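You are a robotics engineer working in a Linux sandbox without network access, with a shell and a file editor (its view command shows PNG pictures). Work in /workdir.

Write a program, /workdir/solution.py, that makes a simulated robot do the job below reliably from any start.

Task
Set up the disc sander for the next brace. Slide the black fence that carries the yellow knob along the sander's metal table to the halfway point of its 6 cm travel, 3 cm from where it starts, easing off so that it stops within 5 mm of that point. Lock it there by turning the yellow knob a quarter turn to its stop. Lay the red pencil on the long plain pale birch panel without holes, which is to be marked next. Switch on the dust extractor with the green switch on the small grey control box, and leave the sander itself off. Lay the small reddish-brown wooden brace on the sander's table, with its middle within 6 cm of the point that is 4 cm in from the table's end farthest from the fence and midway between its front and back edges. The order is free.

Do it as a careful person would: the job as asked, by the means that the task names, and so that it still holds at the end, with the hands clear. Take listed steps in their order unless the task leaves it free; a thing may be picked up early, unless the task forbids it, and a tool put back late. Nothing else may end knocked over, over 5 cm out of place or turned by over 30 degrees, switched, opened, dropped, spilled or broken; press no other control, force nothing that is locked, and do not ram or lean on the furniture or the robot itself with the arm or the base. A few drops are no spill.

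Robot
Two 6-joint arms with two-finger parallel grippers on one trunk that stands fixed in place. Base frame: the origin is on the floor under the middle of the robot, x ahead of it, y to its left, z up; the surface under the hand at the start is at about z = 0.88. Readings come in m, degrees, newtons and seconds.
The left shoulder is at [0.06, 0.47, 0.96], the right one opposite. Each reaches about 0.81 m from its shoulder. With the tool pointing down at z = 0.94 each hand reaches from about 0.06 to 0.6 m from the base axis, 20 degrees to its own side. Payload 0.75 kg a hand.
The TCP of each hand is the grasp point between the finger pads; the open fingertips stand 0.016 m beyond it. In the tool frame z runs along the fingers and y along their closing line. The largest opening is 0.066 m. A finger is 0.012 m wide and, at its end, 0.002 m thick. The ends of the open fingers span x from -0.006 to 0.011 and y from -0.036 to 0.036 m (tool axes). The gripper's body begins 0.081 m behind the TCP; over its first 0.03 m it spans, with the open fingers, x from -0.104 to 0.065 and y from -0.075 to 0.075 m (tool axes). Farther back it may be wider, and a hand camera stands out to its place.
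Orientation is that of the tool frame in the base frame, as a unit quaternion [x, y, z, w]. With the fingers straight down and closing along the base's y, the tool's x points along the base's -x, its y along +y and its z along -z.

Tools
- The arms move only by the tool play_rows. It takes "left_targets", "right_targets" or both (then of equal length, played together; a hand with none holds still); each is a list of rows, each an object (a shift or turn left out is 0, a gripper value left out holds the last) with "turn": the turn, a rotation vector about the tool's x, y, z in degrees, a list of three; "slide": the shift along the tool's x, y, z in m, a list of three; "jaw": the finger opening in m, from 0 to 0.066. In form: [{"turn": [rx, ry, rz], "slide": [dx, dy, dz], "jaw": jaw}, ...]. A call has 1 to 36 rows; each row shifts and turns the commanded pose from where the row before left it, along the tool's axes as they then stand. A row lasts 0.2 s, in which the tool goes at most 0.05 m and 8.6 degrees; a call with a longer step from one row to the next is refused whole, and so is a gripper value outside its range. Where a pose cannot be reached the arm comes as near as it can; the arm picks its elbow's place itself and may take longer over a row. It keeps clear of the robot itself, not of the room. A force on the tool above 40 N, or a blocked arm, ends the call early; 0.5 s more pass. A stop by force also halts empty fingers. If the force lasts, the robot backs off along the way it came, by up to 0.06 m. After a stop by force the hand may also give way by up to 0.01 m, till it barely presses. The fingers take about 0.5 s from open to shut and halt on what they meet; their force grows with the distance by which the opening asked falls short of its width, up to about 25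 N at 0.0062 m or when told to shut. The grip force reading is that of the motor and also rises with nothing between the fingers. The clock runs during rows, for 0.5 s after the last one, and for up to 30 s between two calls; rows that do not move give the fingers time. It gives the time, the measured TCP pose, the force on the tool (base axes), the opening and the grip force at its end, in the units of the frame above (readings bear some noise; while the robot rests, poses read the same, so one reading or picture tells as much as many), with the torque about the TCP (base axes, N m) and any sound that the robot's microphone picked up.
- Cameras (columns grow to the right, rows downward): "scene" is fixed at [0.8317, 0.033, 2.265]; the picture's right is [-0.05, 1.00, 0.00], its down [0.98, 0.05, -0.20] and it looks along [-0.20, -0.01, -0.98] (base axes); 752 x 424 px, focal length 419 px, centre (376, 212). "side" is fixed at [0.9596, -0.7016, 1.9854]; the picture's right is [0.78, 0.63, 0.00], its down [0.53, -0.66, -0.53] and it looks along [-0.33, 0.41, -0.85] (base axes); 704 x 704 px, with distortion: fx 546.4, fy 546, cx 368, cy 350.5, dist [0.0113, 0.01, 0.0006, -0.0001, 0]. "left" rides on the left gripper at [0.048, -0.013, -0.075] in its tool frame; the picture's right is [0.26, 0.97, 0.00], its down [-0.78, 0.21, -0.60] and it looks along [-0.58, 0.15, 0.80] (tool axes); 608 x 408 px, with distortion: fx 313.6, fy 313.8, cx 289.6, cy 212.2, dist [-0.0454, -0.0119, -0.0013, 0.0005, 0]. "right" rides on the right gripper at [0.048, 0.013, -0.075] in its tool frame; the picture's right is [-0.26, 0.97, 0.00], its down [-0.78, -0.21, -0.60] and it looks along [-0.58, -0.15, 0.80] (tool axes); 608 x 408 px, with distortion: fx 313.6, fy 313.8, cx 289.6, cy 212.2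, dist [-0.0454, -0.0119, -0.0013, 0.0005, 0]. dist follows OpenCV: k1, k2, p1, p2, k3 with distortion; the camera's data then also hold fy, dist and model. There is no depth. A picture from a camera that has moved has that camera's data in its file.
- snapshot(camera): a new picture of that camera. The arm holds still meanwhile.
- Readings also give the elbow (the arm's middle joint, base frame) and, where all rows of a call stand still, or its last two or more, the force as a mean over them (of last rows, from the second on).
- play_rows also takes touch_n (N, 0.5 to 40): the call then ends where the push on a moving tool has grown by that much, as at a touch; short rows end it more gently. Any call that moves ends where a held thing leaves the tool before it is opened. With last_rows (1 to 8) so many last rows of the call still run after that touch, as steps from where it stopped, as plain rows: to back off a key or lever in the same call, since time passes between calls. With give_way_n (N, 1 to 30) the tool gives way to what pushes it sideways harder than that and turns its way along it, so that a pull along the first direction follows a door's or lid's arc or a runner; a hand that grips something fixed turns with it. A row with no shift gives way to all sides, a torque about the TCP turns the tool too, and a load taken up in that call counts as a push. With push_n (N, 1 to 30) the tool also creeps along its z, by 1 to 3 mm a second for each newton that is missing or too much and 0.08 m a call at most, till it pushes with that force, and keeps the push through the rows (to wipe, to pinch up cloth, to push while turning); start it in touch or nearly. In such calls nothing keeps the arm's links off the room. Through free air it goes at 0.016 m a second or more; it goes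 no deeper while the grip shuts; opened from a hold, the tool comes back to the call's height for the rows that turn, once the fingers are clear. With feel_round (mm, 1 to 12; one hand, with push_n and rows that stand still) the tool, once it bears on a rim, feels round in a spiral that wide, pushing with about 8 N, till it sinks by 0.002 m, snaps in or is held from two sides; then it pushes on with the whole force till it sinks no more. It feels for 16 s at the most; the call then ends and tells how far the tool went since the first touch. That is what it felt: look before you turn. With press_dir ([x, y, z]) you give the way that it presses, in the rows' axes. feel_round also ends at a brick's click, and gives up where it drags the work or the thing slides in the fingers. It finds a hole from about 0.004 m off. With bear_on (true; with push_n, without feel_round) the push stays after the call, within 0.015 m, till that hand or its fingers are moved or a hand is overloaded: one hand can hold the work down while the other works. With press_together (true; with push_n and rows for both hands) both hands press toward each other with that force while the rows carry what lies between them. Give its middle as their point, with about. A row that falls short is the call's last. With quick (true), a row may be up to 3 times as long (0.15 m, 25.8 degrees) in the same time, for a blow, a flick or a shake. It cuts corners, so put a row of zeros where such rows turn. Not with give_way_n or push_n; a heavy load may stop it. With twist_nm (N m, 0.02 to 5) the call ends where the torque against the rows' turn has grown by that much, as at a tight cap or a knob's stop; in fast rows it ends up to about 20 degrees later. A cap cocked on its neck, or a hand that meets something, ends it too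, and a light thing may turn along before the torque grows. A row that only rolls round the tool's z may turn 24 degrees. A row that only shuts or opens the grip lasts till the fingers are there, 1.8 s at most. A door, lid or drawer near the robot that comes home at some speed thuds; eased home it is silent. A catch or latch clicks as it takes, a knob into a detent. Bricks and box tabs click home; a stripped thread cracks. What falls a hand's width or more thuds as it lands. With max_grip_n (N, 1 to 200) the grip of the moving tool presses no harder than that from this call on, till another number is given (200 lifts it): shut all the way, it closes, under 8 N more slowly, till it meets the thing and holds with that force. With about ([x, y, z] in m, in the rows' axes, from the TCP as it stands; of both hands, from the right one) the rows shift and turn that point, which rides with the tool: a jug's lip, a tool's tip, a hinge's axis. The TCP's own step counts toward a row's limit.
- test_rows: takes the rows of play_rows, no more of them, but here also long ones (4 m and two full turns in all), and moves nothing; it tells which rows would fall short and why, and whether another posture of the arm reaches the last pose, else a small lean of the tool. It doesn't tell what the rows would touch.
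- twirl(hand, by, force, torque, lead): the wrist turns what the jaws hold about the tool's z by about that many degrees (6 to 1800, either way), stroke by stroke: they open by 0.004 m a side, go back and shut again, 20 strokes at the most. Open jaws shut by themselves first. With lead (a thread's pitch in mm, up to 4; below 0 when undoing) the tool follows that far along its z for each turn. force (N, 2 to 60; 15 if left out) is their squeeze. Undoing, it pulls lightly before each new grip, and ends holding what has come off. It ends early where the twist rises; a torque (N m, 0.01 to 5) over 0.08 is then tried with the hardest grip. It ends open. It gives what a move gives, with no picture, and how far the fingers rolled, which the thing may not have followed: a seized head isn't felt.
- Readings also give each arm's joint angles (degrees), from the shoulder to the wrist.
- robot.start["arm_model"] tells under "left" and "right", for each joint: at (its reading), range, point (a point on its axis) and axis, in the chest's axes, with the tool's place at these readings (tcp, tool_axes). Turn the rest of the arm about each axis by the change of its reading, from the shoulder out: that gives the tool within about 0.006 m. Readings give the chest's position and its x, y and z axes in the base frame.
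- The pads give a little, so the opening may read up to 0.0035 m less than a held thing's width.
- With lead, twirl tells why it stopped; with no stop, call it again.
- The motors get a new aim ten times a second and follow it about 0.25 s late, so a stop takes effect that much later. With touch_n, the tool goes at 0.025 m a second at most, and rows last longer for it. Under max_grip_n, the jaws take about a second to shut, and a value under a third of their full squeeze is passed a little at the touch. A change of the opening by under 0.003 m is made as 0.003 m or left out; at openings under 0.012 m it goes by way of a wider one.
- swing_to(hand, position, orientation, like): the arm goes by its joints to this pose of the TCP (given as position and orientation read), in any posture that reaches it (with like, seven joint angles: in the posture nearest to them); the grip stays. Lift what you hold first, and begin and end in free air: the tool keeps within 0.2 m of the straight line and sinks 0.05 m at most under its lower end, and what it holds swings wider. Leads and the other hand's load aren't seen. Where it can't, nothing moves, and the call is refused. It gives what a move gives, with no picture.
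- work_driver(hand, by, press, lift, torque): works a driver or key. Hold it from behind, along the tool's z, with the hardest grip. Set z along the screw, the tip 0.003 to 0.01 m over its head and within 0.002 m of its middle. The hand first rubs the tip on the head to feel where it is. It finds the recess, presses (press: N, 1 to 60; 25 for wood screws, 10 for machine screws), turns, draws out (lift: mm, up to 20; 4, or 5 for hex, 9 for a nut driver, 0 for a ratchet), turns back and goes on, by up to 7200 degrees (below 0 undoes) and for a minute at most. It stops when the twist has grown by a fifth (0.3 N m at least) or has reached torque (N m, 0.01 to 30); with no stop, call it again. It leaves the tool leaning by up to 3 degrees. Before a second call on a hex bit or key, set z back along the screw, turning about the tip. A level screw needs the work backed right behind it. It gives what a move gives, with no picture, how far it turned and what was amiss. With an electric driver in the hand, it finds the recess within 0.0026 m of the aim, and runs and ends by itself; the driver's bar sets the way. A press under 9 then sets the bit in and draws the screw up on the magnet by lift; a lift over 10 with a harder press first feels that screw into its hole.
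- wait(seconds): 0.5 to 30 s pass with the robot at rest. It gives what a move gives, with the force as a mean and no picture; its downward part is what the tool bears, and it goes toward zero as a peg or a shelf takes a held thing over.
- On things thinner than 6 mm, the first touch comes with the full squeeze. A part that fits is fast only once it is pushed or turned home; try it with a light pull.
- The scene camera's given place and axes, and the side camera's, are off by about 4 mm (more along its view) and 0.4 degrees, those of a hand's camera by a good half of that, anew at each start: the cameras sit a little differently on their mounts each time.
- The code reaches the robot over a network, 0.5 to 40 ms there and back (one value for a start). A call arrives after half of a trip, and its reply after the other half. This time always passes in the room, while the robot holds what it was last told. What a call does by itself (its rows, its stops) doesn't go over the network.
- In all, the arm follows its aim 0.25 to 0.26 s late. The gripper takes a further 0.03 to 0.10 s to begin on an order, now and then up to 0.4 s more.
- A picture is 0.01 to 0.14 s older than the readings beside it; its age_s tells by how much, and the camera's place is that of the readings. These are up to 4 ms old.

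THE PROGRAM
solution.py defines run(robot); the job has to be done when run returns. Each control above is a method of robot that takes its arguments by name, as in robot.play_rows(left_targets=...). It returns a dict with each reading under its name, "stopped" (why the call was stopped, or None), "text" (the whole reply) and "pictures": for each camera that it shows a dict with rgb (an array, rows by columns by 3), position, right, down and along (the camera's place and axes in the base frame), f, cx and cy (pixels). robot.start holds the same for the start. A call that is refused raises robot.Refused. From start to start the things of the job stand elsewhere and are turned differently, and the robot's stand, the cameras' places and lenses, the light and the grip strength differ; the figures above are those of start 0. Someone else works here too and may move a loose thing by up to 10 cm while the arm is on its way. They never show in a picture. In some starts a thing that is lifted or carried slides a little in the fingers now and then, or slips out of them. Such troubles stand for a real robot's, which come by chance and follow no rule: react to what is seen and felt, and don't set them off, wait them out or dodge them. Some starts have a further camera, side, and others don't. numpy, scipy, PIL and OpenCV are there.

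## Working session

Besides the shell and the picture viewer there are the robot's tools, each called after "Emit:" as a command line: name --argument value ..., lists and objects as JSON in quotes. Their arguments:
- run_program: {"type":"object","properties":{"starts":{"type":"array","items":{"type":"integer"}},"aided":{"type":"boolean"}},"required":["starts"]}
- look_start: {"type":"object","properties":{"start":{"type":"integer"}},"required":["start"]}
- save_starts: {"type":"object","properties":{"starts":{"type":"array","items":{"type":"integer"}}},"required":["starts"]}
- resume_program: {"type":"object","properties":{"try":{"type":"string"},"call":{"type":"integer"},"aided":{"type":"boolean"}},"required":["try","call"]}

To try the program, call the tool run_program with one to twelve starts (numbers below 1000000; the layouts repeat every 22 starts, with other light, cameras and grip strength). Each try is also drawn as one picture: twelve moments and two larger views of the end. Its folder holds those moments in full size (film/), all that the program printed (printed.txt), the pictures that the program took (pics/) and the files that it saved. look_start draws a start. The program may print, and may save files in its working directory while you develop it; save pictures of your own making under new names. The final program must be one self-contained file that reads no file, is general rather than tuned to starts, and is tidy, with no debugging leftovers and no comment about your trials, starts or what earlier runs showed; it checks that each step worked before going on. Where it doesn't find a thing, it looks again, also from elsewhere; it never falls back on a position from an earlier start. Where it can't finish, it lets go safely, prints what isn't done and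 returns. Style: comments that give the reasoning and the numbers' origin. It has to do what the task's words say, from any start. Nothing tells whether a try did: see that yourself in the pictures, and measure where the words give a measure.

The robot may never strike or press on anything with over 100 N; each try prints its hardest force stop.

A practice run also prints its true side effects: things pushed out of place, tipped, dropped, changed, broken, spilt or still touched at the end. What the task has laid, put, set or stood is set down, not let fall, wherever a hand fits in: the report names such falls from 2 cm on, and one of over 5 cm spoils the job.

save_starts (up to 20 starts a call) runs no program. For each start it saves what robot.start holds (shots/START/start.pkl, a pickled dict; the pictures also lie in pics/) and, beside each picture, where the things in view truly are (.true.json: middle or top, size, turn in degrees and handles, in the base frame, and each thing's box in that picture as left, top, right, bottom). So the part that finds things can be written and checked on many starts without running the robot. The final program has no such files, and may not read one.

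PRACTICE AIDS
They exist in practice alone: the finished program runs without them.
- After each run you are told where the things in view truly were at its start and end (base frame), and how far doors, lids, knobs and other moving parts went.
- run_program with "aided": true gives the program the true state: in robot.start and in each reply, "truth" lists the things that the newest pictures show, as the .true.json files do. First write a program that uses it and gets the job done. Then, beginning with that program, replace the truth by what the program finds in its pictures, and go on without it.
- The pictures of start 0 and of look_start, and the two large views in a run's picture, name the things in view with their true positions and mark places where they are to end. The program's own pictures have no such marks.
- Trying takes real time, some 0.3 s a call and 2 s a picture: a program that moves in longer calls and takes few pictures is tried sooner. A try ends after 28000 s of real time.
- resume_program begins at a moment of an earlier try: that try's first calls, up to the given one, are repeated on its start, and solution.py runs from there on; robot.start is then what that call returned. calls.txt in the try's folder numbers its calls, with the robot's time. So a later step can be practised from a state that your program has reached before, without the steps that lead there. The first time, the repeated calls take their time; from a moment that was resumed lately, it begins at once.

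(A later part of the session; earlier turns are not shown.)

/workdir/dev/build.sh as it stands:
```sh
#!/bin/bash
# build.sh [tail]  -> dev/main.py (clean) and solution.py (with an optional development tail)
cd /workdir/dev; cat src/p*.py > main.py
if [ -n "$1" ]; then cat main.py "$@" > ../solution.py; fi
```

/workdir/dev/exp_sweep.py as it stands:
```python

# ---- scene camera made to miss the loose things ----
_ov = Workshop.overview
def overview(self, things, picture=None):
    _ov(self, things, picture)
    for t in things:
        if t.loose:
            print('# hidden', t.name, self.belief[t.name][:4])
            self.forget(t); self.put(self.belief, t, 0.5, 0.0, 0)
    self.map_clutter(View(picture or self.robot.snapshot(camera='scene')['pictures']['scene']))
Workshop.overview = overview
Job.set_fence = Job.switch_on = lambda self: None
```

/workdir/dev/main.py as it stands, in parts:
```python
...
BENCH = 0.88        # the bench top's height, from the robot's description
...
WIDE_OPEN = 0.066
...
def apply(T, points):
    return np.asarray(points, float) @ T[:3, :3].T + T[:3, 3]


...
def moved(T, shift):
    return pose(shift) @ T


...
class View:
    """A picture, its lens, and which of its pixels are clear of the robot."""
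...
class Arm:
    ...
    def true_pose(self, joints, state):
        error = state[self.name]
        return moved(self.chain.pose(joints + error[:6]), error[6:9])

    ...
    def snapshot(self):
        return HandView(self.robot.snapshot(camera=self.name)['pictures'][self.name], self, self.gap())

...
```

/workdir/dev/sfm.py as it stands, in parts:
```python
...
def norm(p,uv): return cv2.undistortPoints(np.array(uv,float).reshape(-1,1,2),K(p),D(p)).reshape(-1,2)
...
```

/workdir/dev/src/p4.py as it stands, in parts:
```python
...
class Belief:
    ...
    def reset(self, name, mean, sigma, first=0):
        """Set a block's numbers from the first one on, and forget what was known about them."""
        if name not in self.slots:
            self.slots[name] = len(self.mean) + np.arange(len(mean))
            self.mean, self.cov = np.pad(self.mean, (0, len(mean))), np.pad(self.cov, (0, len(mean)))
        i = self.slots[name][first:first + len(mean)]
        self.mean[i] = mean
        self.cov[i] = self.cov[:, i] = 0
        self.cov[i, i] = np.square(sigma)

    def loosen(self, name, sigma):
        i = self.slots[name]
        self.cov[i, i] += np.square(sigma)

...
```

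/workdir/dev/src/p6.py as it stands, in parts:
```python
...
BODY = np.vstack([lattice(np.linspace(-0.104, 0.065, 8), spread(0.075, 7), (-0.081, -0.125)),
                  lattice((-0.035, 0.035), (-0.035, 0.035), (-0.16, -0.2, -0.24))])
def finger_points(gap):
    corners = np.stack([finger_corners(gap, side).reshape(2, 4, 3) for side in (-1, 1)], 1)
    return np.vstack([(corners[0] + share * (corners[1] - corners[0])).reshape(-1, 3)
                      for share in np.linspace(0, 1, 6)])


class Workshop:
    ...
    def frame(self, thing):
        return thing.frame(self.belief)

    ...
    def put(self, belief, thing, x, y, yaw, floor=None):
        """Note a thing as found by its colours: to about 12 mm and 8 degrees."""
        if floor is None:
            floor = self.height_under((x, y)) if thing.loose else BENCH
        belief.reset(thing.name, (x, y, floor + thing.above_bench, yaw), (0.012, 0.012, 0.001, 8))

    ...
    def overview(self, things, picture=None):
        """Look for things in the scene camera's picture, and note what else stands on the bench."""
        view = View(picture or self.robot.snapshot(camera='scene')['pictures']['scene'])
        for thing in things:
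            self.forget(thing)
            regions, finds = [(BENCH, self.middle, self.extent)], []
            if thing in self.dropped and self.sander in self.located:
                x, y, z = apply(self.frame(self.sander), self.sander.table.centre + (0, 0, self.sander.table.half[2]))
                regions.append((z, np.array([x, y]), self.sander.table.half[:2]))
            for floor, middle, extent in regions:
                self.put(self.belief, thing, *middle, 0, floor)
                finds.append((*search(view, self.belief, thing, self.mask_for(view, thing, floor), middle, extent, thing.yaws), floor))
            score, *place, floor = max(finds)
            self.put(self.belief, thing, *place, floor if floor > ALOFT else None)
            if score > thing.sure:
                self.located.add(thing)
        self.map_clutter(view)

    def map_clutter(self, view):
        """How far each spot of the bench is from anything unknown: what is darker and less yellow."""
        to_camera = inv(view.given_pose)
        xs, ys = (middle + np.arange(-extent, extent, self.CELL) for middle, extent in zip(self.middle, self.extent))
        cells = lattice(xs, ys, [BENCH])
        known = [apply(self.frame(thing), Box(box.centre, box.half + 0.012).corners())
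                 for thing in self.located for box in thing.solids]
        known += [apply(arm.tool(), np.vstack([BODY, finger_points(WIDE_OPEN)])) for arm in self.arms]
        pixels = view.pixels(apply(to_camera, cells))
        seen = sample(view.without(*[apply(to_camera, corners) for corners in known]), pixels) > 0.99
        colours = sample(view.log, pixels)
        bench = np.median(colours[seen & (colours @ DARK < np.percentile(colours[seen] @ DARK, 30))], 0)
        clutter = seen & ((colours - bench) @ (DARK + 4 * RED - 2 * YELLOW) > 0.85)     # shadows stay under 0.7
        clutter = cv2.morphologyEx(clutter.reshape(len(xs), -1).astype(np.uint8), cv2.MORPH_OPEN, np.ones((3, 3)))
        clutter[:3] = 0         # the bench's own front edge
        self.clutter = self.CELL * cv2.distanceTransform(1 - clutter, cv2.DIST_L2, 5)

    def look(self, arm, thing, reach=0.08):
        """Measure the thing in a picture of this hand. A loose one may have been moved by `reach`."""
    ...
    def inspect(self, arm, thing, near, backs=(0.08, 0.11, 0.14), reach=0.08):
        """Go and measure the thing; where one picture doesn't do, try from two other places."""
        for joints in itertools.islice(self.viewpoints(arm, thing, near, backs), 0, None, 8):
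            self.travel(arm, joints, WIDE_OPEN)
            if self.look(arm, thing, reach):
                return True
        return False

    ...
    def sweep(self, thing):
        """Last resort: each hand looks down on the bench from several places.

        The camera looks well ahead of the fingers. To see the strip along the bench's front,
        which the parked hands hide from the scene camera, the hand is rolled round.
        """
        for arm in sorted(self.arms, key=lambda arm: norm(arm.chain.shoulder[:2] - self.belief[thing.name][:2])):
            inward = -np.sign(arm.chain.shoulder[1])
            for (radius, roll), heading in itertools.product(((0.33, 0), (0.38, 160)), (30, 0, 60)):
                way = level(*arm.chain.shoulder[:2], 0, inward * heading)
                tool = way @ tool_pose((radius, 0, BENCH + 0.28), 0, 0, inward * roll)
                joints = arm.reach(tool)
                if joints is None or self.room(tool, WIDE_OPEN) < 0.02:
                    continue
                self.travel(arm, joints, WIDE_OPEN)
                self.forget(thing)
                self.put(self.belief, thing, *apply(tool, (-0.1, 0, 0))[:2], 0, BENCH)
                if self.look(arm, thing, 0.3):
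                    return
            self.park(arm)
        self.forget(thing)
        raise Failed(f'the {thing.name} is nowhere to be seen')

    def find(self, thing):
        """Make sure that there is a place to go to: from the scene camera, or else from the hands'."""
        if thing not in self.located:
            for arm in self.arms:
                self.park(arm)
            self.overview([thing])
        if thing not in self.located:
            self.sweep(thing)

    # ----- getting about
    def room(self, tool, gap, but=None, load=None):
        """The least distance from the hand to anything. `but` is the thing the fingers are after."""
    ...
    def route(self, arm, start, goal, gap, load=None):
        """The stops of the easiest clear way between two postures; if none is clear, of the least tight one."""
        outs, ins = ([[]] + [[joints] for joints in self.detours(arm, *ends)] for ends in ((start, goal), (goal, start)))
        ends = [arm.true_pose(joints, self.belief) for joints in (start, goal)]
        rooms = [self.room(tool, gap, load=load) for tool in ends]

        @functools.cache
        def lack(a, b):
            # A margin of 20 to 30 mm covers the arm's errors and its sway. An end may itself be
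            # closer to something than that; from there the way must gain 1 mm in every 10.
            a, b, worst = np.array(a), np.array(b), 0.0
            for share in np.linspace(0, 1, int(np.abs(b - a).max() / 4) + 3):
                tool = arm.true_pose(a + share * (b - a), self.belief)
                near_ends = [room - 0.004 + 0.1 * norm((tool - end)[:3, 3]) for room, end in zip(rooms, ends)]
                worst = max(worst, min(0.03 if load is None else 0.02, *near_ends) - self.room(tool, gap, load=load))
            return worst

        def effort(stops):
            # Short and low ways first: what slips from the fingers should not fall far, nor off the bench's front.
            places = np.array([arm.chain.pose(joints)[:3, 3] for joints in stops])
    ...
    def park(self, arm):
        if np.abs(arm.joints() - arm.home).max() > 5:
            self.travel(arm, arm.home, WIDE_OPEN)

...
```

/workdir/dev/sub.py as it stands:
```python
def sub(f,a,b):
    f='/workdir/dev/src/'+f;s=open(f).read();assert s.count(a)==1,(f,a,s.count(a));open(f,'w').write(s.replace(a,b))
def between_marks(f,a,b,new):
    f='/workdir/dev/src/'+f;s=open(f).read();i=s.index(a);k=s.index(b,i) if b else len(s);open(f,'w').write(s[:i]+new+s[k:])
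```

```bash
cd /workdir/dev; python - <<'E'
from sub import *
sub('p6.py','''                self.put(self.belief, thing, *apply(tool, (-0.1, 0, 0))[:2], 0, BENCH)
                if self.look(arm, thing, 0.3):
                    return
''','''                self.put(self.belief, thing, *apply(tool, (-0.1, 0, 0))[:2], 0, BENCH)
                if self.look(arm, thing, 0.3) and self.confirm(arm, thing, tool):
                    return
''')
sub('p6.py','''    def find(self, thing):
        """Make sure that there is a place to go to: from the scene camera, or else from the hands'."""
        if thing not in self.located:
            for arm in self.arms:
                self.park(arm)
            self.overview([thing])
        if thing not in self.located:
            self.sweep(thing)
''','''    def confirm(self, arm, thing, tool):
        """Seen from afar or only in part, a thing may be mistaken or misplaced: look again from close by."""
        self.belief.loosen(thing.name, (0.05, 0.05))
        over = moved(tool, (self.frame(thing) - tool)[:3, 3])
        return self.inspect(arm, thing, over, (0.15, 0.18), 0.14)

    def find(self, thing):
        """Make sure that there is a place to go to: from the scene camera, or else from the hands'."""
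        if thing in self.located:
            return
        for arm in self.arms:
            self.park(arm)
        view = self.overview([thing])
        if thing not in self.located:
            self.sweep(thing)
            self.map_clutter(view)      # the thing itself is no clutter
''')
sub('p6.py','''                self.located.add(thing)
        self.map_clutter(view)
''','''                self.located.add(thing)
        self.map_clutter(view)
        return view
''')
sub('p6.py','''        known += [apply(arm.tool(), np.vstack([BODY, finger_points(WIDE_OPEN)])) for arm in self.arms]
''','''        hand = np.vstack([BODY, finger_points(WIDE_OPEN)])
        known += [apply(arm.true_pose(arm.home, self.belief), hand) for arm in self.arms]
''')
sub('p6.py','''            # A margin of 20 to 30 mm covers the arm's errors and its sway. An end may itself be
            # closer to something than that; from there the way must gain 1 mm in every 10.
            a, b, worst = np.array(a), np.array(b), 0.0
            for share in np.linspace(0, 1, int(np.abs(b - a).max() / 4) + 3):
                tool = arm.true_pose(a + share * (b - a), self.belief)
                near_ends = [room - 0.004 + 0.1 * norm((tool - end)[:3, 3]) for room, end in zip(rooms, ends)]
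                worst = max(worst, min(0.03 if load is None else 0.02, *near_ends) - self.room(tool, gap, load=load))
            return worst
''','''            # A margin of 20 to 30 mm covers the arm's errors and its sway. An end may itself be
            # closer to something than that; from there the way must gain 1 mm in every 10.
            # An end that seems to be inside something must be left much sooner.
            a, b, worst = np.array(a), np.array(b), 0.0
            for share in np.linspace(0, 1, int(np.abs(b - a).max() / 4) + 3):
                tool = arm.true_pose(a + share * (b - a), self.belief)
                away = norm((tool - ends)[:, :3, 3], axis=1)
                wanted = np.clip(0, rooms, rooms + 0.6 * away) + 0.1 * away - 0.004
                worst = max(worst, min(0.03 if load is None else 0.02, *wanted) - self.room(tool, gap, load=load))
            return worst
''')
sub('p6.py','''        ends = [arm.true_pose(joints, self.belief) for joints in (start, goal)]
        rooms = [self.room(tool, gap, load=load) for tool in ends]
''','''        ends = np.array([arm.true_pose(joints, self.belief) for joints in (start, goal)])
        rooms = np.array([self.room(tool, gap, load=load) for tool in ends])
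''')
sub('p4.py','''        i = self.slots[name]
        self.cov[i, i] += np.square(sigma)''','''        i = self.slots[name][:len(sigma)]
        self.cov[i, i] += np.square(sigma)''')
E
python - <<'E'
s=open('/workdir/dev/exp_sweep.py').read()
s=s.replace("    _ov(self, things, picture)\n","    view = _ov(self, things, picture)\n").replace("    self.map_clutter(View(picture or self.robot.snapshot(camera='scene')['pictures']['scene']))\n","    self.map_clutter(view)\n    return view\n").replace("self.put(self.belief, t, 0.5, 0.0, 0)","self.put(self.belief, t, 0.5, -0.1, 0)")
open('/workdir/dev/exp_sweep.py','w').write(s)
E
./build.sh tail.py exp_sweep.py; python t_route.py 0 1 2 3 4 5 6 7 8 9 10 11 12 13 14 15 16 17 18 19 20 21
```

```text
 0 | pen n2 room 35 28 32 zmax 0.980 xmin 0.36 roll  -16 0.1s | bra n3 room 35 19 19 zmax 1.139 xmin 0.44 roll   70 0.2s
 1 | pen n1 room 7 7 20 zmax 0.944 xmin 0.37 roll   32 0.1s | bra n3 room 35 19 19 zmax 1.139 xmin 0.44 roll -148 0.4s
 2 | pen n2 room 28 28 32 zmax 0.984 xmin 0.36 roll   -5 0.2s | bra n3 room 35 19 19 zmax 1.139 xmin 0.43 roll   82 0.3s
 3 | pen n3 room 27 19 30 zmax 1.121 xmin 0.31 roll   53 0.8s | bra n2 room 35 19 19 zmax 1.139 xmin 0.43 roll  -52 0.2s
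 4 | pen n2 room 18 18 22 zmax 1.159 xmin 0.27 roll    4 0.6s | bra n2 room 35 19 19 zmax 1.134 xmin 0.44 roll   59 0.2s
 5 | pen n2 room 35 21 21 zmax 0.971 xmin 0.29 roll  -20 0.1s | bra n2 room 35 19 19 zmax 1.139 xmin 0.44 roll   67 0.1s
 6 | pen n3 room 35 21 21 zmax 1.060 xmin 0.25 roll   66 0.7s | bra n2 room 35 19 19 zmax 1.139 xmin 0.43 roll   93 0.2s
 7 | pen n2 room 35 31 31 zmax 0.980 xmin 0.29 roll   -6 0.1s | bra n2 room 35 19 19 zmax 1.139 xmin 0.41 roll   48 0.2s
 8 | pen n2 room 33 32 32 zmax 0.980 xmin 0.31 roll  -34 0.1s | bra n3 room 35 19 19 zmax 1.244 xmin 0.43 roll -149 1.2s
 9 | pen n2 room 35 25 30 zmax 0.980 xmin 0.25 roll    2 0.1s | bra n2 room 35 20 20 zmax 1.139 xmin 0.42 roll   -5 0.2s
10 | pen n3 room 35 22 30 zmax 0.981 xmin 0.24 roll   16 0.4s | bra n2 room 35 19 19 zmax 1.139 xmin 0.43 roll   24 0.1s
11 | pen n2 room 35 33 33 zmax 0.971 xmin 0.27 roll  -23 0.1s | bra n2 room 35 19 19 zmax 1.139 xmin 0.42 roll   38 0.2s
12 | pen n3 room 35 30 35 zmax 0.980 xmin 0.31 roll   73 0.4s | bra n3 room 35 18 18 zmax 1.139 xmin 0.42 roll   47 0.4s
13 | pen n3 room 35 22 31 zmax 1.051 xmin 0.25 roll  -24 0.6s | bra n3 room 35 19 19 zmax 1.172 xmin 0.39 roll -145 1.6s
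14 | pen n2 room 35 29 31 zmax 0.980 xmin 0.32 roll   31 0.1s | bra n3 room 32 19 19 zmax 1.139 xmin 0.39 roll   82 0.6s
15 | pen n2 room 34 27 27 zmax 0.989 xmin 0.29 roll   58 0.2s | bra n3 room 35 19 19 zmax 1.139 xmin 0.43 roll   79 0.2s
16 | pen n2 room 35 25 26 zmax 0.980 xmin 0.34 roll  -12 0.1s | bra n3 room 35 19 19 zmax 1.139 xmin 0.45 roll   94 0.3s
17 | pen n2 room 35 34 35 zmax 0.971 xmin 0.29 roll    8 0.2s | bra n2 room 35 18 19 zmax 1.172 xmin 0.46 roll   70 0.4s
18 | pen n2 room 26 26 29 zmax 0.987 xmin 0.33 roll  -18 0.2s | bra n3 room 27 19 19 zmax 1.174 xmin 0.46 roll   87 0.7s
19 | pen n2 room 35 30 30 zmax 0.980 xmin 0.34 roll   10 0.2s | bra n3 room 35 19 19 zmax 1.139 xmin 0.45 roll   82 0.3s
20 | pen n2 room 27 25 30 zmax 0.980 xmin 0.37 roll  -11 0.2s | bra n2 room 19 18 18 zmax 1.140 xmin 0.44 roll   82 0.2s
21 | pen n3 room 35 24 31 zmax 1.002 xmin 0.31 roll   36 0.2s | bra n3 room 30 18 18 zmax 1.140 xmin 0.40 roll   64 0.4s
```

Emit:
run_program --starts '[3,9,14]' --aided true

```text
start 3: the program ran to its end; ended at 155 s after 90 calls; force stops 0; side effects: fence lock was not taken as far as it goes; picture: runs/026_start3/film.png
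truly, at the start (base frame, m): sander fence middle [0.496, -0.002, 1.072], slid to 0.0 (shut 0.0, open 0.06); fence lock middle [0.483, -0.001, 1.098], turned to 0.0 degrees (shut 0.0, open 90.0); pencil middle [0.331, -0.169, 0.884], turned 18.0 degrees; birch back panel middle [0.816, -0.395, 0.884], turned -1.0 degrees; hardwood brace middle [0.44, -0.426, 0.895], turned -6.0 degrees; sander table top [0.493, -0.115, 1.062], turned -90.0 degrees; tape measure middle [0.3, -0.55, 0.913], turned -90.0 degrees
truly, at the end (base frame, m): sander fence middle [0.496, -0.002, 1.072], slid to 0.0 (shut 0.0, open 0.06); fence lock middle [0.483, -0.001, 1.098], turned to 0.0 degrees (shut 0.0, open 90.0); pencil middle [0.577, -0.384, 0.893], turned -75.0 degrees; birch back panel middle [0.816, -0.395, 0.884], turned -2.0 degrees; hardwood brace middle [0.488, -0.143, 1.077], turned 61.0 degrees; sander table top [0.493, -0.115, 1.062], turned -90.0 degrees; tape measure middle [0.3, -0.55, 0.913], turned -90.0 degrees
truly, parts that move: sander fence slides from 0 (shut) to 60 (open) mm: 0 at the start, 0 to 0 on the way, 0 at the end; fence lock turns from 0 (shut) to 90 (open) degrees: 0 at the start, 0 to 0 on the way, 0 at the end; sander switch turns from -22 (shut) to 22 (open) degrees: -22 at the start, -22 to -22 on the way, -22 at the end; sanding disc turns from 0 (shut) to 360 (open) degrees: -0 at the start, -0 to -0 on the way, -0 at the end; blast gate slides from 0 (shut) to 70 (open) mm: 0 at the start, 0 to 0 on the way, 0 at the end; extractor switch turns from -22 (shut) to 22 (open) degrees: -22 at the start, -22 to -22 on the way, -22 at the end

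start 9: the program ran to its end; ended at 183 s after 91 calls; force stops 0; side effects: fence lock was not taken as far as it goes; picture: runs/026_start9/film.png
truly, at the start (base frame, m): sander fence middle [0.496, -0.102, 1.072], slid to 0.0 (shut 0.0, open 0.06); fence lock middle [0.483, -0.101, 1.098], turned to 0.0 degrees (shut 0.0, open 90.0); pencil middle [0.253, -0.508, 0.884], turned 102.0 degrees; birch back panel middle [0.816, -0.495, 0.884], turned -1.0 degrees; extractor switch middle [0.607, 0.12, 0.957], turned to -22.0 degrees (shut -22.0, open 22.0); hardwood brace middle [0.438, -0.496, 0.895], turned -168.0 degrees; sander table top [0.493, -0.215, 1.062], turned -90.0 degrees; tape measure middle [0.3, -0.65, 0.913], turned -90.0 degrees; sanding disc middle [0.551, -0.18, 1.07], turned to -0.0 degrees (shut 0.0, open 360.0); sander switch middle [0.61, -0.18, 1.159], turned to -22.0 degrees (shut -22.0, open 22.0)
truly, at the end (base frame, m): sander fence middle [0.496, -0.102, 1.072], slid to 0.0 (shut 0.0, open 0.06); fence lock middle [0.483, -0.101, 1.098], turned to 0.0 degrees (shut 0.0, open 90.0); pencil middle [0.575, -0.492, 0.893], turned 74.0 degrees; birch back panel middle [0.816, -0.495, 0.884], turned -1.0 degrees; extractor switch middle [0.607, 0.12, 0.957], turned to -22.0 degrees (shut -22.0, open 22.0); hardwood brace middle [0.489, -0.229, 1.077], turned -119.0 degrees; sander table top [0.493, -0.215, 1.062], turned -90.0 degrees; tape measure middle [0.3, -0.65, 0.913], turned -90.0 degrees; sanding disc middle [0.551, -0.18, 1.07], turned to -0.0 degrees (shut 0.0, open 360.0); sander switch middle [0.61, -0.18, 1.159], turned to -22.0 degrees (shut -22.0, open 22.0)
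truly, parts that move: sander fence slides from 0 (shut) to 60 (open) mm: 0 at the start, 0 to 0 on the way, 0 at the end; fence lock turns from 0 (shut) to 90 (open) degrees: 0 at the start, 0 to 0 on the way, 0 at the end; extractor switch turns from -22 (shut) to 22 (open) degrees: -22 at the start, -22 to -22 on the way, -22 at the end; sanding disc turns from 0 (shut) to 360 (open) degrees: -0 at the start, -0 to -0 on the way, -0 at the end; sander switch turns from -22 (shut) to 22 (open) degrees: -22 at the start, -22 to -22 on the way, -22 at the end; blast gate slides from 0 (shut) to 70 (open) mm: 0 at the start, 0 to 0 on the way, 0 at the end

start 14: the program ran to its end; ended at 158 s after 88 calls; force stops 0; side effects: fence lock was not taken as far as it goes; picture: runs/026_start14/film.png
truly, at the start (base frame, m): sander fence middle [0.496, 0.048, 1.072], slid to 0.0 (shut 0.0, open 0.06); fence lock middle [0.483, 0.049, 1.098], turned to 0.0 degrees (shut 0.0, open 90.0); pencil middle [0.33, -0.272, 0.884], turned -25.0 degrees; birch back panel middle [0.816, -0.345, 0.884], turned -1.0 degrees; extractor switch middle [0.607, 0.27, 0.957], turned to -22.0 degrees (shut -22.0, open 22.0); hardwood brace middle [0.461, -0.266, 0.895], turned 106.0 degrees; sander table top [0.493, -0.065, 1.062], turned -90.0 degrees; tape measure middle [0.3, -0.5, 0.913], turned -90.0 degrees
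truly, at the end (base frame, m): sander fence middle [0.496, 0.048, 1.072], slid to 0.0 (shut 0.0, open 0.06); fence lock middle [0.483, 0.049, 1.098], turned to 0.0 degrees (shut 0.0, open 90.0); pencil middle [0.584, -0.337, 0.893], turned -74.0 degrees; birch back panel middle [0.816, -0.345, 0.884], turned -2.0 degrees; extractor switch middle [0.607, 0.27, 0.957], turned to -22.0 degrees (shut -22.0, open 22.0); hardwood brace middle [0.486, -0.083, 1.077], turned 61.0 degrees; sander table top [0.493, -0.065, 1.062], turned -90.0 degrees; tape measure middle [0.3, -0.5, 0.913], turned -90.0 degrees
truly, parts that move: sander fence slides from 0 (shut) to 60 (open) mm: 0 at the start, 0 to 0 on the way, 0 at the end; fence lock turns from 0 (shut) to 90 (open) degrees: 0 at the start, 0 to 0 on the way, 0 at the end; extractor switch turns from -22 (shut) to 22 (open) degrees: -22 at the start, -22 to -22 on the way, -22 at the end; sander switch turns from -22 (shut) to 22 (open) degrees: -22 at the start, -22 to -22 on the way, -22 at the end; sanding disc turns from 0 (shut) to 360 (open) degrees: -0 at the start, -0 to -0 on the way, -0 at the end
```

```bash
cd /workdir/dev; ./build.sh tail.py; cat summ.py | head -30; cat knobs.py
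```

```text
import pickle,json,sys,glob,numpy as np
for i in range(40):
    s=pickle.load(open(f'shots/{i}/start.pkl','rb'))
    T={}
    for f in glob.glob(f'shots/{i}/pics/*.true.json'):
        for t in json.load(open(f))['things']: T.setdefault(t['name'],t)
    def g(n,k='centre'):
        t=T.get(n)
        return None if t is None else (t.get(k),t.get('yaw',t.get('axis')))
    print(i,list(s['pictures']),s['left_position'],s['right_position'],s['chest position'], s['pictures']['scene']['position'],s['pictures']['scene']['f'],s['pictures']['scene']['rgb'].shape)
    for n in sorted(T):
        t=T[n]
        print('    ',n,{k:v for k,v in t.items() if k not in('name','box','moves','shut_open','tilt')})
import sys,re
for run in sys.argv[1:]:
    L=open(f'/workdir/runs/{run}/log.txt').read().split('\n'); out=[]
    for i,l in enumerate(L):
        m=re.match(r'\s+([\d.]+) (.) (\S+) n\d+ at \[(.*?)\] lag \[(.*?)\] F \[(.*?)\] gap ([\d.]+)(.*)',l)
        if not m: continue
        at=[float(x) for x in m[4].split()]; lag=[float(x) for x in m[5].split()]; gap=float(m[7])*1e3
        w=re.match(r'#w (\S+) (\S+) .*true \[(.*), (.*)\]',L[i+1])
        tr=f"={float(w[3])*1e3:.1f}/{float(w[4]):.0f}({w[2]})" if w else ''
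        if m[3]=='grip<take_knob': out.append(f"\n   {m[2]} G({at[0]:.0f},{at[1]:.0f},{at[2]-1100:.0f})g{gap:.0f}{tr}")
        if m[3]=='roll<turn_to': out.append(f"R({at[0]:.0f},{at[1]:.0f},{at[2]-1100:.0f})g{gap:.0f} l{lag[5]:.1f}{tr}")
        if 'stopped' in m[8] and 'knob' in m[3]+'knob'*('roll' in m[3]): out.append('STOP')
    print(run,' '.join(out))
```

Emit:
run_program --starts '[110,111,112,113,114,115,116,117,118,119,120]' --aided true

```text
start 110: the program ran to its end; ended at 216 s after 132 calls; force stops 0; side effects: none; picture: runs/027_start110/film.png
truly, at the start (base frame, m): sander fence middle [0.496, 0.048, 1.072], slid to 0.0 (shut 0.0, open 0.06); fence lock middle [0.483, 0.049, 1.098], turned to 0.0 degrees (shut 0.0, open 90.0); pencil middle [0.369, -0.256, 0.884], turned -103.0 degrees; birch back panel middle [0.816, -0.345, 0.884], turned -1.0 degrees; extractor switch middle [0.607, 0.27, 0.957], turned to -22.0 degrees (shut -22.0, open 22.0); hardwood brace middle [0.45, -0.27, 0.895], turned -90.0 degrees; sander table top [0.493, -0.065, 1.062], turned -90.0 degrees; tape measure middle [0.3, -0.5, 0.913], turned -90.0 degrees
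truly, at the end (base frame, m): sander fence middle [0.496, 0.019, 1.072], slid to 0.0293 (shut 0.0, open 0.06); fence lock middle [0.483, 0.02, 1.098], turned to 90.0 degrees (shut 0.0, open 90.0); pencil middle [0.581, -0.335, 0.893], turned -106.0 degrees; birch back panel middle [0.816, -0.345, 0.884], turned -2.0 degrees; extractor switch middle [0.593, 0.27, 0.957], turned to 22.0 degrees (shut -22.0, open 22.0); hardwood brace middle [0.489, -0.075, 1.077], turned -119.0 degrees; sander table top [0.493, -0.065, 1.062], turned -90.0 degrees; tape measure middle [0.3, -0.5, 0.913], turned -90.0 degrees
truly, parts that move: sander fence slides from 0 (shut) to 60 (open) mm: 0 at the start, 0 to 32.3 on the way, 29.3 at the end; fence lock turns from 0 (shut) to 90 (open) degrees: 0 at the start, 0 to 90 on the way, 90 at the end; extractor switch turns from -22 (shut) to 22 (open) degrees: -22 at the start, -22 to 22 on the way, 22 at the end; sanding disc turns from 0 (shut) to 360 (open) degrees: -0 at the start, -0 to -0 on the way, -0 at the end; sander switch turns from -22 (shut) to 22 (open) degrees: -22 at the start, -22 to -22 on the way, -22 at the end

start 111: the program ran to its end; ended at 224 s after 127 calls; force stops 0; side effects: none; picture: runs/027_start111/film.png
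truly, at the start (base frame, m): sander fence middle [0.496, 0.048, 1.072], slid to 0.0 (shut 0.0, open 0.06); fence lock middle [0.483, 0.049, 1.098], turned to 0.0 degrees (shut 0.0, open 90.0); pencil middle [0.365, -0.255, 0.884], turned -24.0 degrees; birch back panel middle [0.816, -0.345, 0.884], turned -1.0 degrees; extractor switch middle [0.607, 0.27, 0.957], turned to -22.0 degrees (shut -22.0, open 22.0); hardwood brace middle [0.432, -0.367, 0.895], turned -88.0 degrees; sander table top [0.493, -0.065, 1.062], turned -90.0 degrees; tape measure middle [0.3, -0.5, 0.913], turned -90.0 degrees
truly, at the end (base frame, m): sander fence middle [0.496, 0.018, 1.072], slid to 0.0307 (shut 0.0, open 0.06); fence lock middle [0.483, 0.019, 1.098], turned to 90.0 degrees (shut 0.0, open 90.0); pencil middle [0.577, -0.333, 0.893], turned -76.0 degrees; birch back panel middle [0.816, -0.345, 0.884], turned -1.0 degrees; extractor switch middle [0.593, 0.27, 0.957], turned to 21.7 degrees (shut -22.0, open 22.0); hardwood brace middle [0.487, -0.076, 1.077], turned 60.0 degrees; sander table top [0.493, -0.065, 1.062], turned -90.0 degrees; tape measure middle [0.3, -0.5, 0.913], turned -90.0 degrees
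truly, parts that move: sander fence slides from 0 (shut) to 60 (open) mm: 0 at the start, 0 to 30.7 on the way, 30.7 at the end; fence lock turns from 0 (shut) to 90 (open) degrees: 0 at the start, 0 to 90 on the way, 90 at the end; extractor switch turns from -22 (shut) to 22 (open) degrees: -22 at the start, -22 to 21.7 on the way, 21.7 at the end; sander switch turns from -22 (shut) to 22 (open) degrees: -22 at the start, -22 to -22 on the way, -22 at the end; sanding disc turns from 0 (shut) to 360 (open) degrees: -0 at the start, -0 to -0 on the way, -0 at the end

start 112: the program ran to its end; ended at 206 s after 120 calls; force stops 0; side effects: none; picture: runs/027_start112/film.png
truly, at the start (base frame, m): sander fence middle [0.496, -0.002, 1.072], slid to 0.0 (shut 0.0, open 0.06); fence lock middle [0.483, -0.001, 1.098], turned to 0.0 degrees (shut 0.0, open 90.0); pencil middle [0.37, -0.371, 0.884], turned -102.0 degrees; birch back panel middle [0.816, -0.395, 0.884], turned -1.0 degrees; extractor switch middle [0.607, 0.22, 0.957], turned to -22.0 degrees (shut -22.0, open 22.0); hardwood brace middle [0.432, -0.346, 0.895], turned 100.0 degrees; sander table top [0.493, -0.115, 1.062], turned -90.0 degrees; tape measure middle [0.3, -0.55, 0.913], turned -90.0 degrees
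truly, at the end (base frame, m): sander fence middle [0.496, -0.031, 1.072], slid to 0.0295 (shut 0.0, open 0.06); fence lock middle [0.483, -0.03, 1.098], turned to 90.0 degrees (shut 0.0, open 90.0); pencil middle [0.583, -0.384, 0.893], turned -108.0 degrees; birch back panel middle [0.816, -0.395, 0.884], turned -2.0 degrees; extractor switch middle [0.593, 0.22, 0.957], turned to 22.0 degrees (shut -22.0, open 22.0); hardwood brace middle [0.488, -0.132, 1.077], turned 60.0 degrees; sander table top [0.493, -0.115, 1.062], turned -90.0 degrees; tape measure middle [0.3, -0.55, 0.913], turned -90.0 degrees
truly, parts that move: sander fence slides from 0 (shut) to 60 (open) mm: 0 at the start, 0 to 32.1 on the way, 29.5 at the end; fence lock turns from 0 (shut) to 90 (open) degrees: 0 at the start, 0 to 90 on the way, 90 at the end; extractor switch turns from -22 (shut) to 22 (open) degrees: -22 at the start, -22 to 22 on the way, 22 at the end; sander switch turns from -22 (shut) to 22 (open) degrees: -22 at the start, -22 to -22 on the way, -22 at the end; sanding disc turns from 0 (shut) to 360 (open) degrees: -0 at the start, -0 to -0 on the way, -0 at the end

start 113: the program ran to its end; ended at 219 s after 124 calls; force stops 0; side effects: none; picture: runs/027_start113/film.png
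truly, at the start (base frame, m): sander fence middle [0.496, -0.002, 1.072], slid to 0.0 (shut 0.0, open 0.06); fence lock middle [0.483, -0.001, 1.098], turned to 0.0 degrees (shut 0.0, open 90.0); pencil middle [0.331, -0.169, 0.884], turned 18.0 degrees; birch back panel middle [0.816, -0.395, 0.884], turned -1.0 degrees; extractor switch middle [0.607, 0.22, 0.957], turned to -22.0 degrees (shut -22.0, open 22.0); hardwood brace middle [0.44, -0.426, 0.895], turned -6.0 degrees; sander table top [0.493, -0.115, 1.062], turned -90.0 degrees; tape measure middle [0.3, -0.55, 0.913], turned -90.0 degrees
truly, at the end (base frame, m): sander fence middle [0.496, -0.033, 1.072], slid to 0.0314 (shut 0.0, open 0.06); fence lock middle [0.483, -0.032, 1.098], turned to 90.0 degrees (shut 0.0, open 90.0); pencil middle [0.572, -0.385, 0.893], turned -75.0 degrees; birch back panel middle [0.819, -0.394, 0.884], turned -2.0 degrees; extractor switch middle [0.593, 0.22, 0.957], turned to 22.0 degrees (shut -22.0, open 22.0); hardwood brace middle [0.488, -0.139, 1.077], turned 60.0 degrees; sander table top [0.493, -0.115, 1.062], turned -90.0 degrees; tape measure middle [0.3, -0.55, 0.913], turned -90.0 degrees
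truly, parts that move: sander fence slides from 0 (shut) to 60 (open) mm: 0 at the start, 0 to 31.4 on the way, 31.4 at the end; fence lock turns from 0 (shut) to 90 (open) degrees: 0 at the start, 0 to 90 on the way, 90 at the end; extractor switch turns from -22 (shut) to 22 (open) degrees: -22 at the start, -22 to 22 on the way, 22 at the end; sanding disc turns from 0 (shut) to 360 (open) degrees: -0 at the start, -0 to -0 on the way, -0 at the end; sander switch turns from -22 (shut) to 22 (open) degrees: -22 at the start, -22 to -22 on the way, -22 at the end

start 114: the program ran to its end; ended at 234 s after 147 calls; force stops 0; side effects: none; picture: runs/027_start114/film.png
truly, at the start (base frame, m): sander fence middle [0.496, 0.048, 1.072], slid to 0.0 (shut 0.0, open 0.06); fence lock middle [0.483, 0.049, 1.098], turned to 0.0 degrees (shut 0.0, open 90.0); pencil middle [0.261, -0.146, 0.884], turned -68.0 degrees; birch back panel middle [0.816, -0.345, 0.884], turned -1.0 degrees; extractor switch middle [0.607, 0.27, 0.957], turned to -22.0 degrees (shut -22.0, open 22.0); hardwood brace middle [0.436, -0.28, 0.895], turned -107.0 degrees; sander table top [0.493, -0.065, 1.062], turned -90.0 degrees; tape measure middle [0.3, -0.5, 0.913], turned -90.0 degrees
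truly, at the end (base frame, m): sander fence middle [0.496, 0.018, 1.072], slid to 0.0304 (shut 0.0, open 0.06); fence lock middle [0.483, 0.019, 1.098], turned to 90.0 degrees (shut 0.0, open 90.0); pencil middle [0.573, -0.331, 0.893], turned -106.0 degrees; birch back panel middle [0.816, -0.345, 0.884], turned -2.0 degrees; extractor switch middle [0.593, 0.27, 0.957], turned to 21.2 degrees (shut -22.0, open 22.0); hardwood brace middle [0.489, -0.083, 1.077], turned -120.0 degrees; sander table top [0.493, -0.065, 1.062], turned -90.0 degrees; tape measure middle [0.3, -0.5, 0.913], turned -90.0 degrees
truly, parts that move: sander fence slides from 0 (shut) to 60 (open) mm: 0 at the start, 0 to 33.8 on the way, 30.4 at the end; fence lock turns from 0 (shut) to 90 (open) degrees: 0 at the start, 0 to 90 on the way, 90 at the end; extractor switch turns from -22 (shut) to 22 (open) degrees: -22 at the start, -22 to 21.2 on the way, 21.2 at the end; sander switch turns from -22 (shut) to 22 (open) degrees: -22 at the start, -22 to -22 on the way, -22 at the end; sanding disc turns from 0 (shut) to 360 (open) degrees: -0 at the start, -0 to -0 on the way, -0 at the end

start 115: the program ran to its end; ended at 217 s after 129 calls; force stops 0; side effects: none; picture: runs/027_start115/film.png
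truly, at the start (base frame, m): sander fence middle [0.496, -0.002, 1.072], slid to 0.0 (shut 0.0, open 0.06); fence lock middle [0.483, -0.001, 1.098], turned to 0.0 degrees (shut 0.0, open 90.0); pencil middle [0.286, -0.307, 0.884], turned 82.0 degrees; birch back panel middle [0.816, -0.395, 0.884], turned -1.0 degrees; extractor switch middle [0.607, 0.22, 0.957], turned to -22.0 degrees (shut -22.0, open 22.0); hardwood brace middle [0.45, -0.385, 0.895], turned 72.0 degrees; sander table top [0.493, -0.115, 1.062], turned -90.0 degrees; tape measure middle [0.3, -0.55, 0.913], turned -90.0 degrees
truly, at the end (base frame, m): sander fence middle [0.496, -0.031, 1.072], slid to 0.0298 (shut 0.0, open 0.06); fence lock middle [0.483, -0.03, 1.098], turned to 90.0 degrees (shut 0.0, open 90.0); pencil middle [0.57, -0.393, 0.893], turned 73.0 degrees; birch back panel middle [0.816, -0.395, 0.884], turned -2.0 degrees; extractor switch middle [0.593, 0.22, 0.957], turned to 22.0 degrees (shut -22.0, open 22.0); hardwood brace middle [0.491, -0.128, 1.077], turned 61.0 degrees; sander table top [0.493, -0.115, 1.062], turned -90.0 degrees; tape measure middle [0.3, -0.55, 0.913], turned -90.0 degrees
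truly, parts that move: sander fence slides from 0 (shut) to 60 (open) mm: 0 at the start, 0 to 33.8 on the way, 29.8 at the end; fence lock turns from 0 (shut) to 90 (open) degrees: 0 at the start, 0 to 90 on the way, 90 at the end; extractor switch turns from -22 (shut) to 22 (open) degrees: -22 at the start, -22 to 22 on the way, 22 at the end; sander switch turns from -22 (shut) to 22 (open) degrees: -22 at the start, -22 to -22 on the way, -22 at the end; sanding disc turns from 0 (shut) to 360 (open) degrees: -0 at the start, -0 to -0 on the way, -0 at the end

start 116: the program ran to its end; ended at 233 s after 134 calls; force stops 0; side effects: none; picture: runs/027_start116/film.png
truly, at the start (base frame, m): sander fence middle [0.496, -0.002, 1.072], slid to 0.0 (shut 0.0, open 0.06); fence lock middle [0.483, -0.001, 1.098], turned to 0.0 degrees (shut 0.0, open 90.0); pencil middle [0.313, -0.199, 0.884], turned -153.0 degrees; birch back panel middle [0.816, -0.395, 0.884], turned -1.0 degrees; extractor switch middle [0.607, 0.22, 0.957], turned to -22.0 degrees (shut -22.0, open 22.0); hardwood brace middle [0.435, -0.41, 0.895], turned -69.0 degrees; sander table top [0.493, -0.115, 1.062], turned -90.0 degrees; tape measure middle [0.3, -0.55, 0.913], turned -90.0 degrees
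truly, at the end (base frame, m): sander fence middle [0.496, -0.03, 1.072], slid to 0.0287 (shut 0.0, open 0.06); fence lock middle [0.483, -0.029, 1.098], turned to 90.0 degrees (shut 0.0, open 90.0); pencil middle [0.578, -0.396, 0.893], turned 101.0 degrees; birch back panel middle [0.814, -0.395, 0.884], turned -1.0 degrees; extractor switch middle [0.593, 0.22, 0.957], turned to 22.0 degrees (shut -22.0, open 22.0); hardwood brace middle [0.485, -0.141, 1.077], turned -120.0 degrees; sander table top [0.493, -0.115, 1.062], turned -90.0 degrees; tape measure middle [0.3, -0.55, 0.913], turned -90.0 degrees
truly, parts that move: sander fence slides from 0 (shut) to 60 (open) mm: 0 at the start, 0 to 32.1 on the way, 28.7 at the end; fence lock turns from 0 (shut) to 90 (open) degrees: 0 at the start, 0 to 90 on the way, 90 at the end; extractor switch turns from -22 (shut) to 22 (open) degrees: -22 at the start, -22 to 22 on the way, 22 at the end; sander switch turns from -22 (shut) to 22 (open) degrees: -22 at the start, -22 to -22 on the way, -22 at the end; sanding disc turns from 0 (shut) to 360 (open) degrees: -0 at the start, -0 to -0 on the way, -0 at the end

start 117: the program ran to its end; ended at 235 s after 145 calls; force stops 0; side effects: none; picture: runs/027_start117/film.png
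truly, at the start (base frame, m): sander fence middle [0.496, -0.002, 1.072], slid to 0.0 (shut 0.0, open 0.06); fence lock middle [0.483, -0.001, 1.098], turned to 0.0 degrees (shut 0.0, open 90.0); pencil middle [0.301, -0.354, 0.884], turned -95.0 degrees; birch back panel middle [0.816, -0.395, 0.884], turned -1.0 degrees; extractor switch middle [0.607, 0.22, 0.957], turned to -22.0 degrees (shut -22.0, open 22.0); hardwood brace middle [0.43, -0.416, 0.895], turned 49.0 degrees; sander table top [0.493, -0.115, 1.062], turned -90.0 degrees; tape measure middle [0.3, -0.55, 0.913], turned -90.0 degrees
truly, at the end (base frame, m): sander fence middle [0.496, -0.03, 1.072], slid to 0.0283 (shut 0.0, open 0.06); fence lock middle [0.483, -0.029, 1.098], turned to 90.0 degrees (shut 0.0, open 90.0); pencil middle [0.578, -0.392, 0.893], turned -104.0 degrees; birch back panel middle [0.816, -0.395, 0.884], turned -2.0 degrees; extractor switch middle [0.593, 0.22, 0.957], turned to 21.3 degrees (shut -22.0, open 22.0); hardwood brace middle [0.484, -0.147, 1.077], turned 59.0 degrees; sander table top [0.493, -0.115, 1.062], turned -90.0 degrees; tape measure middle [0.3, -0.55, 0.913], turned -90.0 degrees
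truly, parts that move: sander fence slides from 0 (shut) to 60 (open) mm: 0 at the start, 0 to 32.4 on the way, 28.3 at the end; fence lock turns from 0 (shut) to 90 (open) degrees: 0 at the start, 0 to 90 on the way, 90 at the end; extractor switch turns from -22 (shut) to 22 (open) degrees: -22 at the start, -22 to 21.3 on the way, 21.3 at the end; sander switch turns from -22 (shut) to 22 (open) degrees: -22 at the start, -22 to -22 on the way, -22 at the end; sanding disc turns from 0 (shut) to 360 (open) degrees: -0 at the start, -0 to -0 on the way, -0 at the end

start 118: the program ran to its end; ended at 287 s after 150 calls; force stops 0; side effects: none; picture: runs/027_start118/film.png
truly, at the start (base frame, m): sander fence middle [0.496, 0.048, 1.072], slid to 0.0 (shut 0.0, open 0.06); fence lock middle [0.483, 0.049, 1.098], turned to 0.0 degrees (shut 0.0, open 90.0); pencil middle [0.31, -0.356, 0.884], turned 50.0 degrees; birch back panel middle [0.816, -0.345, 0.884], turned -1.0 degrees; extractor switch middle [0.607, 0.27, 0.957], turned to -22.0 degrees (shut -22.0, open 22.0); hardwood brace middle [0.476, -0.355, 0.895], turned 96.0 degrees; sander table top [0.493, -0.065, 1.062], turned -90.0 degrees; tape measure middle [0.3, -0.5, 0.913], turned -90.0 degrees
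truly, at the end (base frame, m): sander fence middle [0.496, 0.017, 1.072], slid to 0.0316 (shut 0.0, open 0.06); fence lock middle [0.483, 0.018, 1.098], turned to 90.0 degrees (shut 0.0, open 90.0); pencil middle [0.577, -0.346, 0.893], turned 75.0 degrees; birch back panel middle [0.816, -0.345, 0.884], turned -2.0 degrees; extractor switch middle [0.593, 0.27, 0.957], turned to 22.0 degrees (shut -22.0, open 22.0); hardwood brace middle [0.496, -0.075, 1.077], turned 61.0 degrees; sander table top [0.493, -0.065, 1.062], turned -90.0 degrees; tape measure middle [0.3, -0.5, 0.913], turned -90.0 degrees
truly, parts that move: sander fence slides from 0 (shut) to 60 (open) mm: 0 at the start, 0 to 31.6 on the way, 31.6 at the end; fence lock turns from 0 (shut) to 90 (open) degrees: 0 at the start, 0 to 90 on the way, 90 at the end; extractor switch turns from -22 (shut) to 22 (open) degrees: -22 at the start, -22 to 22 on the way, 22 at the end; sander switch turns from -22 (shut) to 22 (open) degrees: -22 at the start, -22 to -22 on the way, -22 at the end; sanding disc turns from 0 (shut) to 360 (open) degrees: -0 at the start, -0 to -0 on the way, -0 at the end
Trying to lay the brace on the sander's table: the brace does not show where it should be
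Carrying the brace: the right arm was stopped: stopped in row 11 (right hand): the held thing left the tool; the commanded pose is now the measured one
Trying to lay the brace on the sander's table: the brace slipped out of the fingers

start 119: the program ran to its end; ended at 187 s after 112 calls; force stops 0; side effects: none; picture: runs/027_start119/film.png
truly, at the start (base frame, m): sander fence middle [0.496, -0.102, 1.072], slid to 0.0 (shut 0.0, open 0.06); fence lock middle [0.483, -0.101, 1.098], turned to 0.0 degrees (shut 0.0, open 90.0); pencil middle [0.253, -0.508, 0.884], turned 102.0 degrees; birch back panel middle [0.816, -0.495, 0.884], turned -1.0 degrees; extractor switch middle [0.607, 0.12, 0.957], turned to -22.0 degrees (shut -22.0, open 22.0); hardwood brace middle [0.438, -0.496, 0.895], turned -168.0 degrees; sander table top [0.493, -0.215, 1.062], turned -90.0 degrees; tape measure middle [0.3, -0.65, 0.913], turned -90.0 degrees; sander switch middle [0.61, -0.18, 1.159], turned to -22.0 degrees (shut -22.0, open 22.0)
truly, at the end (base frame, m): sander fence middle [0.496, -0.132, 1.072], slid to 0.0299 (shut 0.0, open 0.06); fence lock middle [0.483, -0.131, 1.098], turned to 90.0 degrees (shut 0.0, open 90.0); pencil middle [0.579, -0.499, 0.893], turned 103.0 degrees; birch back panel middle [0.816, -0.495, 0.884], turned -1.0 degrees; extractor switch middle [0.607, 0.12, 0.957], turned to -22.0 degrees (shut -22.0, open 22.0); hardwood brace middle [0.49, -0.223, 1.077], turned -120.0 degrees; sander table top [0.493, -0.215, 1.062], turned -90.0 degrees; tape measure middle [0.3, -0.65, 0.913], turned -90.0 degrees; sander switch middle [0.61, -0.18, 1.159], turned to -22.0 degrees (shut -22.0, open 22.0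)
truly, parts that move: sander fence slides from 0 (shut) to 60 (open) mm: 0 at the start, 0 to 29.9 on the way, 29.9 at the end; fence lock turns from 0 (shut) to 90 (open) degrees: 0 at the start, 0 to 90 on the way, 90 at the end; extractor switch turns from -22 (shut) to 22 (open) degrees: -22 at the start, -22 to -22 on the way, -22 at the end; sander switch turns from -22 (shut) to 22 (open) degrees: -22 at the start, -22 to -22 on the way, -22 at the end; sanding disc turns from 0 (shut) to 360 (open) degrees: -0 at the start, -0 to -0 on the way, -0 at the end
Trying to switch on the dust extractor: the switch is out of reach
Trying to switch on the dust extractor: the switch is out of reach
Trying to switch on the dust extractor: the switch is out of reach
Trying to switch on the dust extractor: the switch is out of reach
Trying to switch on the dust extractor: the switch is out of reach
Trying to switch on the dust extractor: the switch is out of reach
Not done: switch on the dust extractor

start 120: the program ran to its end; ended at 279 s after 162 calls; force stops 0; side effects: none; picture: runs/027_start120/film.png
truly, at the start (base frame, m): sander fence middle [0.496, -0.002, 1.072], slid to 0.0 (shut 0.0, open 0.06); fence lock middle [0.483, -0.001, 1.098], turned to 0.0 degrees (shut 0.0, open 90.0); pencil middle [0.296, -0.254, 0.884], turned -27.0 degrees; birch back panel middle [0.816, -0.395, 0.884], turned -1.0 degrees; extractor switch middle [0.607, 0.22, 0.957], turned to -22.0 degrees (shut -22.0, open 22.0); hardwood brace middle [0.441, -0.387, 0.895], turned -136.0 degrees; sander table top [0.493, -0.115, 1.062], turned -90.0 degrees; tape measure middle [0.3, -0.55, 0.913], turned -90.0 degrees
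truly, at the end (base frame, m): sander fence middle [0.496, -0.03, 1.072], slid to 0.0282 (shut 0.0, open 0.06); fence lock middle [0.483, -0.029, 1.098], turned to 90.0 degrees (shut 0.0, open 90.0); pencil middle [0.578, -0.386, 0.893], turned -76.0 degrees; birch back panel middle [0.816, -0.395, 0.884], turned -1.0 degrees; extractor switch middle [0.593, 0.22, 0.957], turned to 21.8 degrees (shut -22.0, open 22.0); hardwood brace middle [0.49, -0.121, 1.077], turned -120.0 degrees; sander table top [0.493, -0.115, 1.062], turned -90.0 degrees; tape measure middle [0.3, -0.55, 0.913], turned -90.0 degrees
truly, parts that move: sander fence slides from 0 (shut) to 60 (open) mm: 0 at the start, 0 to 33.2 on the way, 28.2 at the end; fence lock turns from 0 (shut) to 90 (open) degrees: 0 at the start, 0 to 90 on the way, 90 at the end; extractor switch turns from -22 (shut) to 22 (open) degrees: -22 at the start, -22 to 21.8 on the way, 21.8 at the end; sander switch turns from -22 (shut) to 22 (open) degrees: -22 at the start, -22 to -22 on the way, -22 at the end; sanding disc turns from 0 (shut) to 360 (open) degrees: -0 at the start, -0 to -0 on the way, -0 at the end
Trying to set and lock the fence: the left arm was stopped: stopped in row 1 (left hand): the held thing left the tool; the commanded pose is now the measured one
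```

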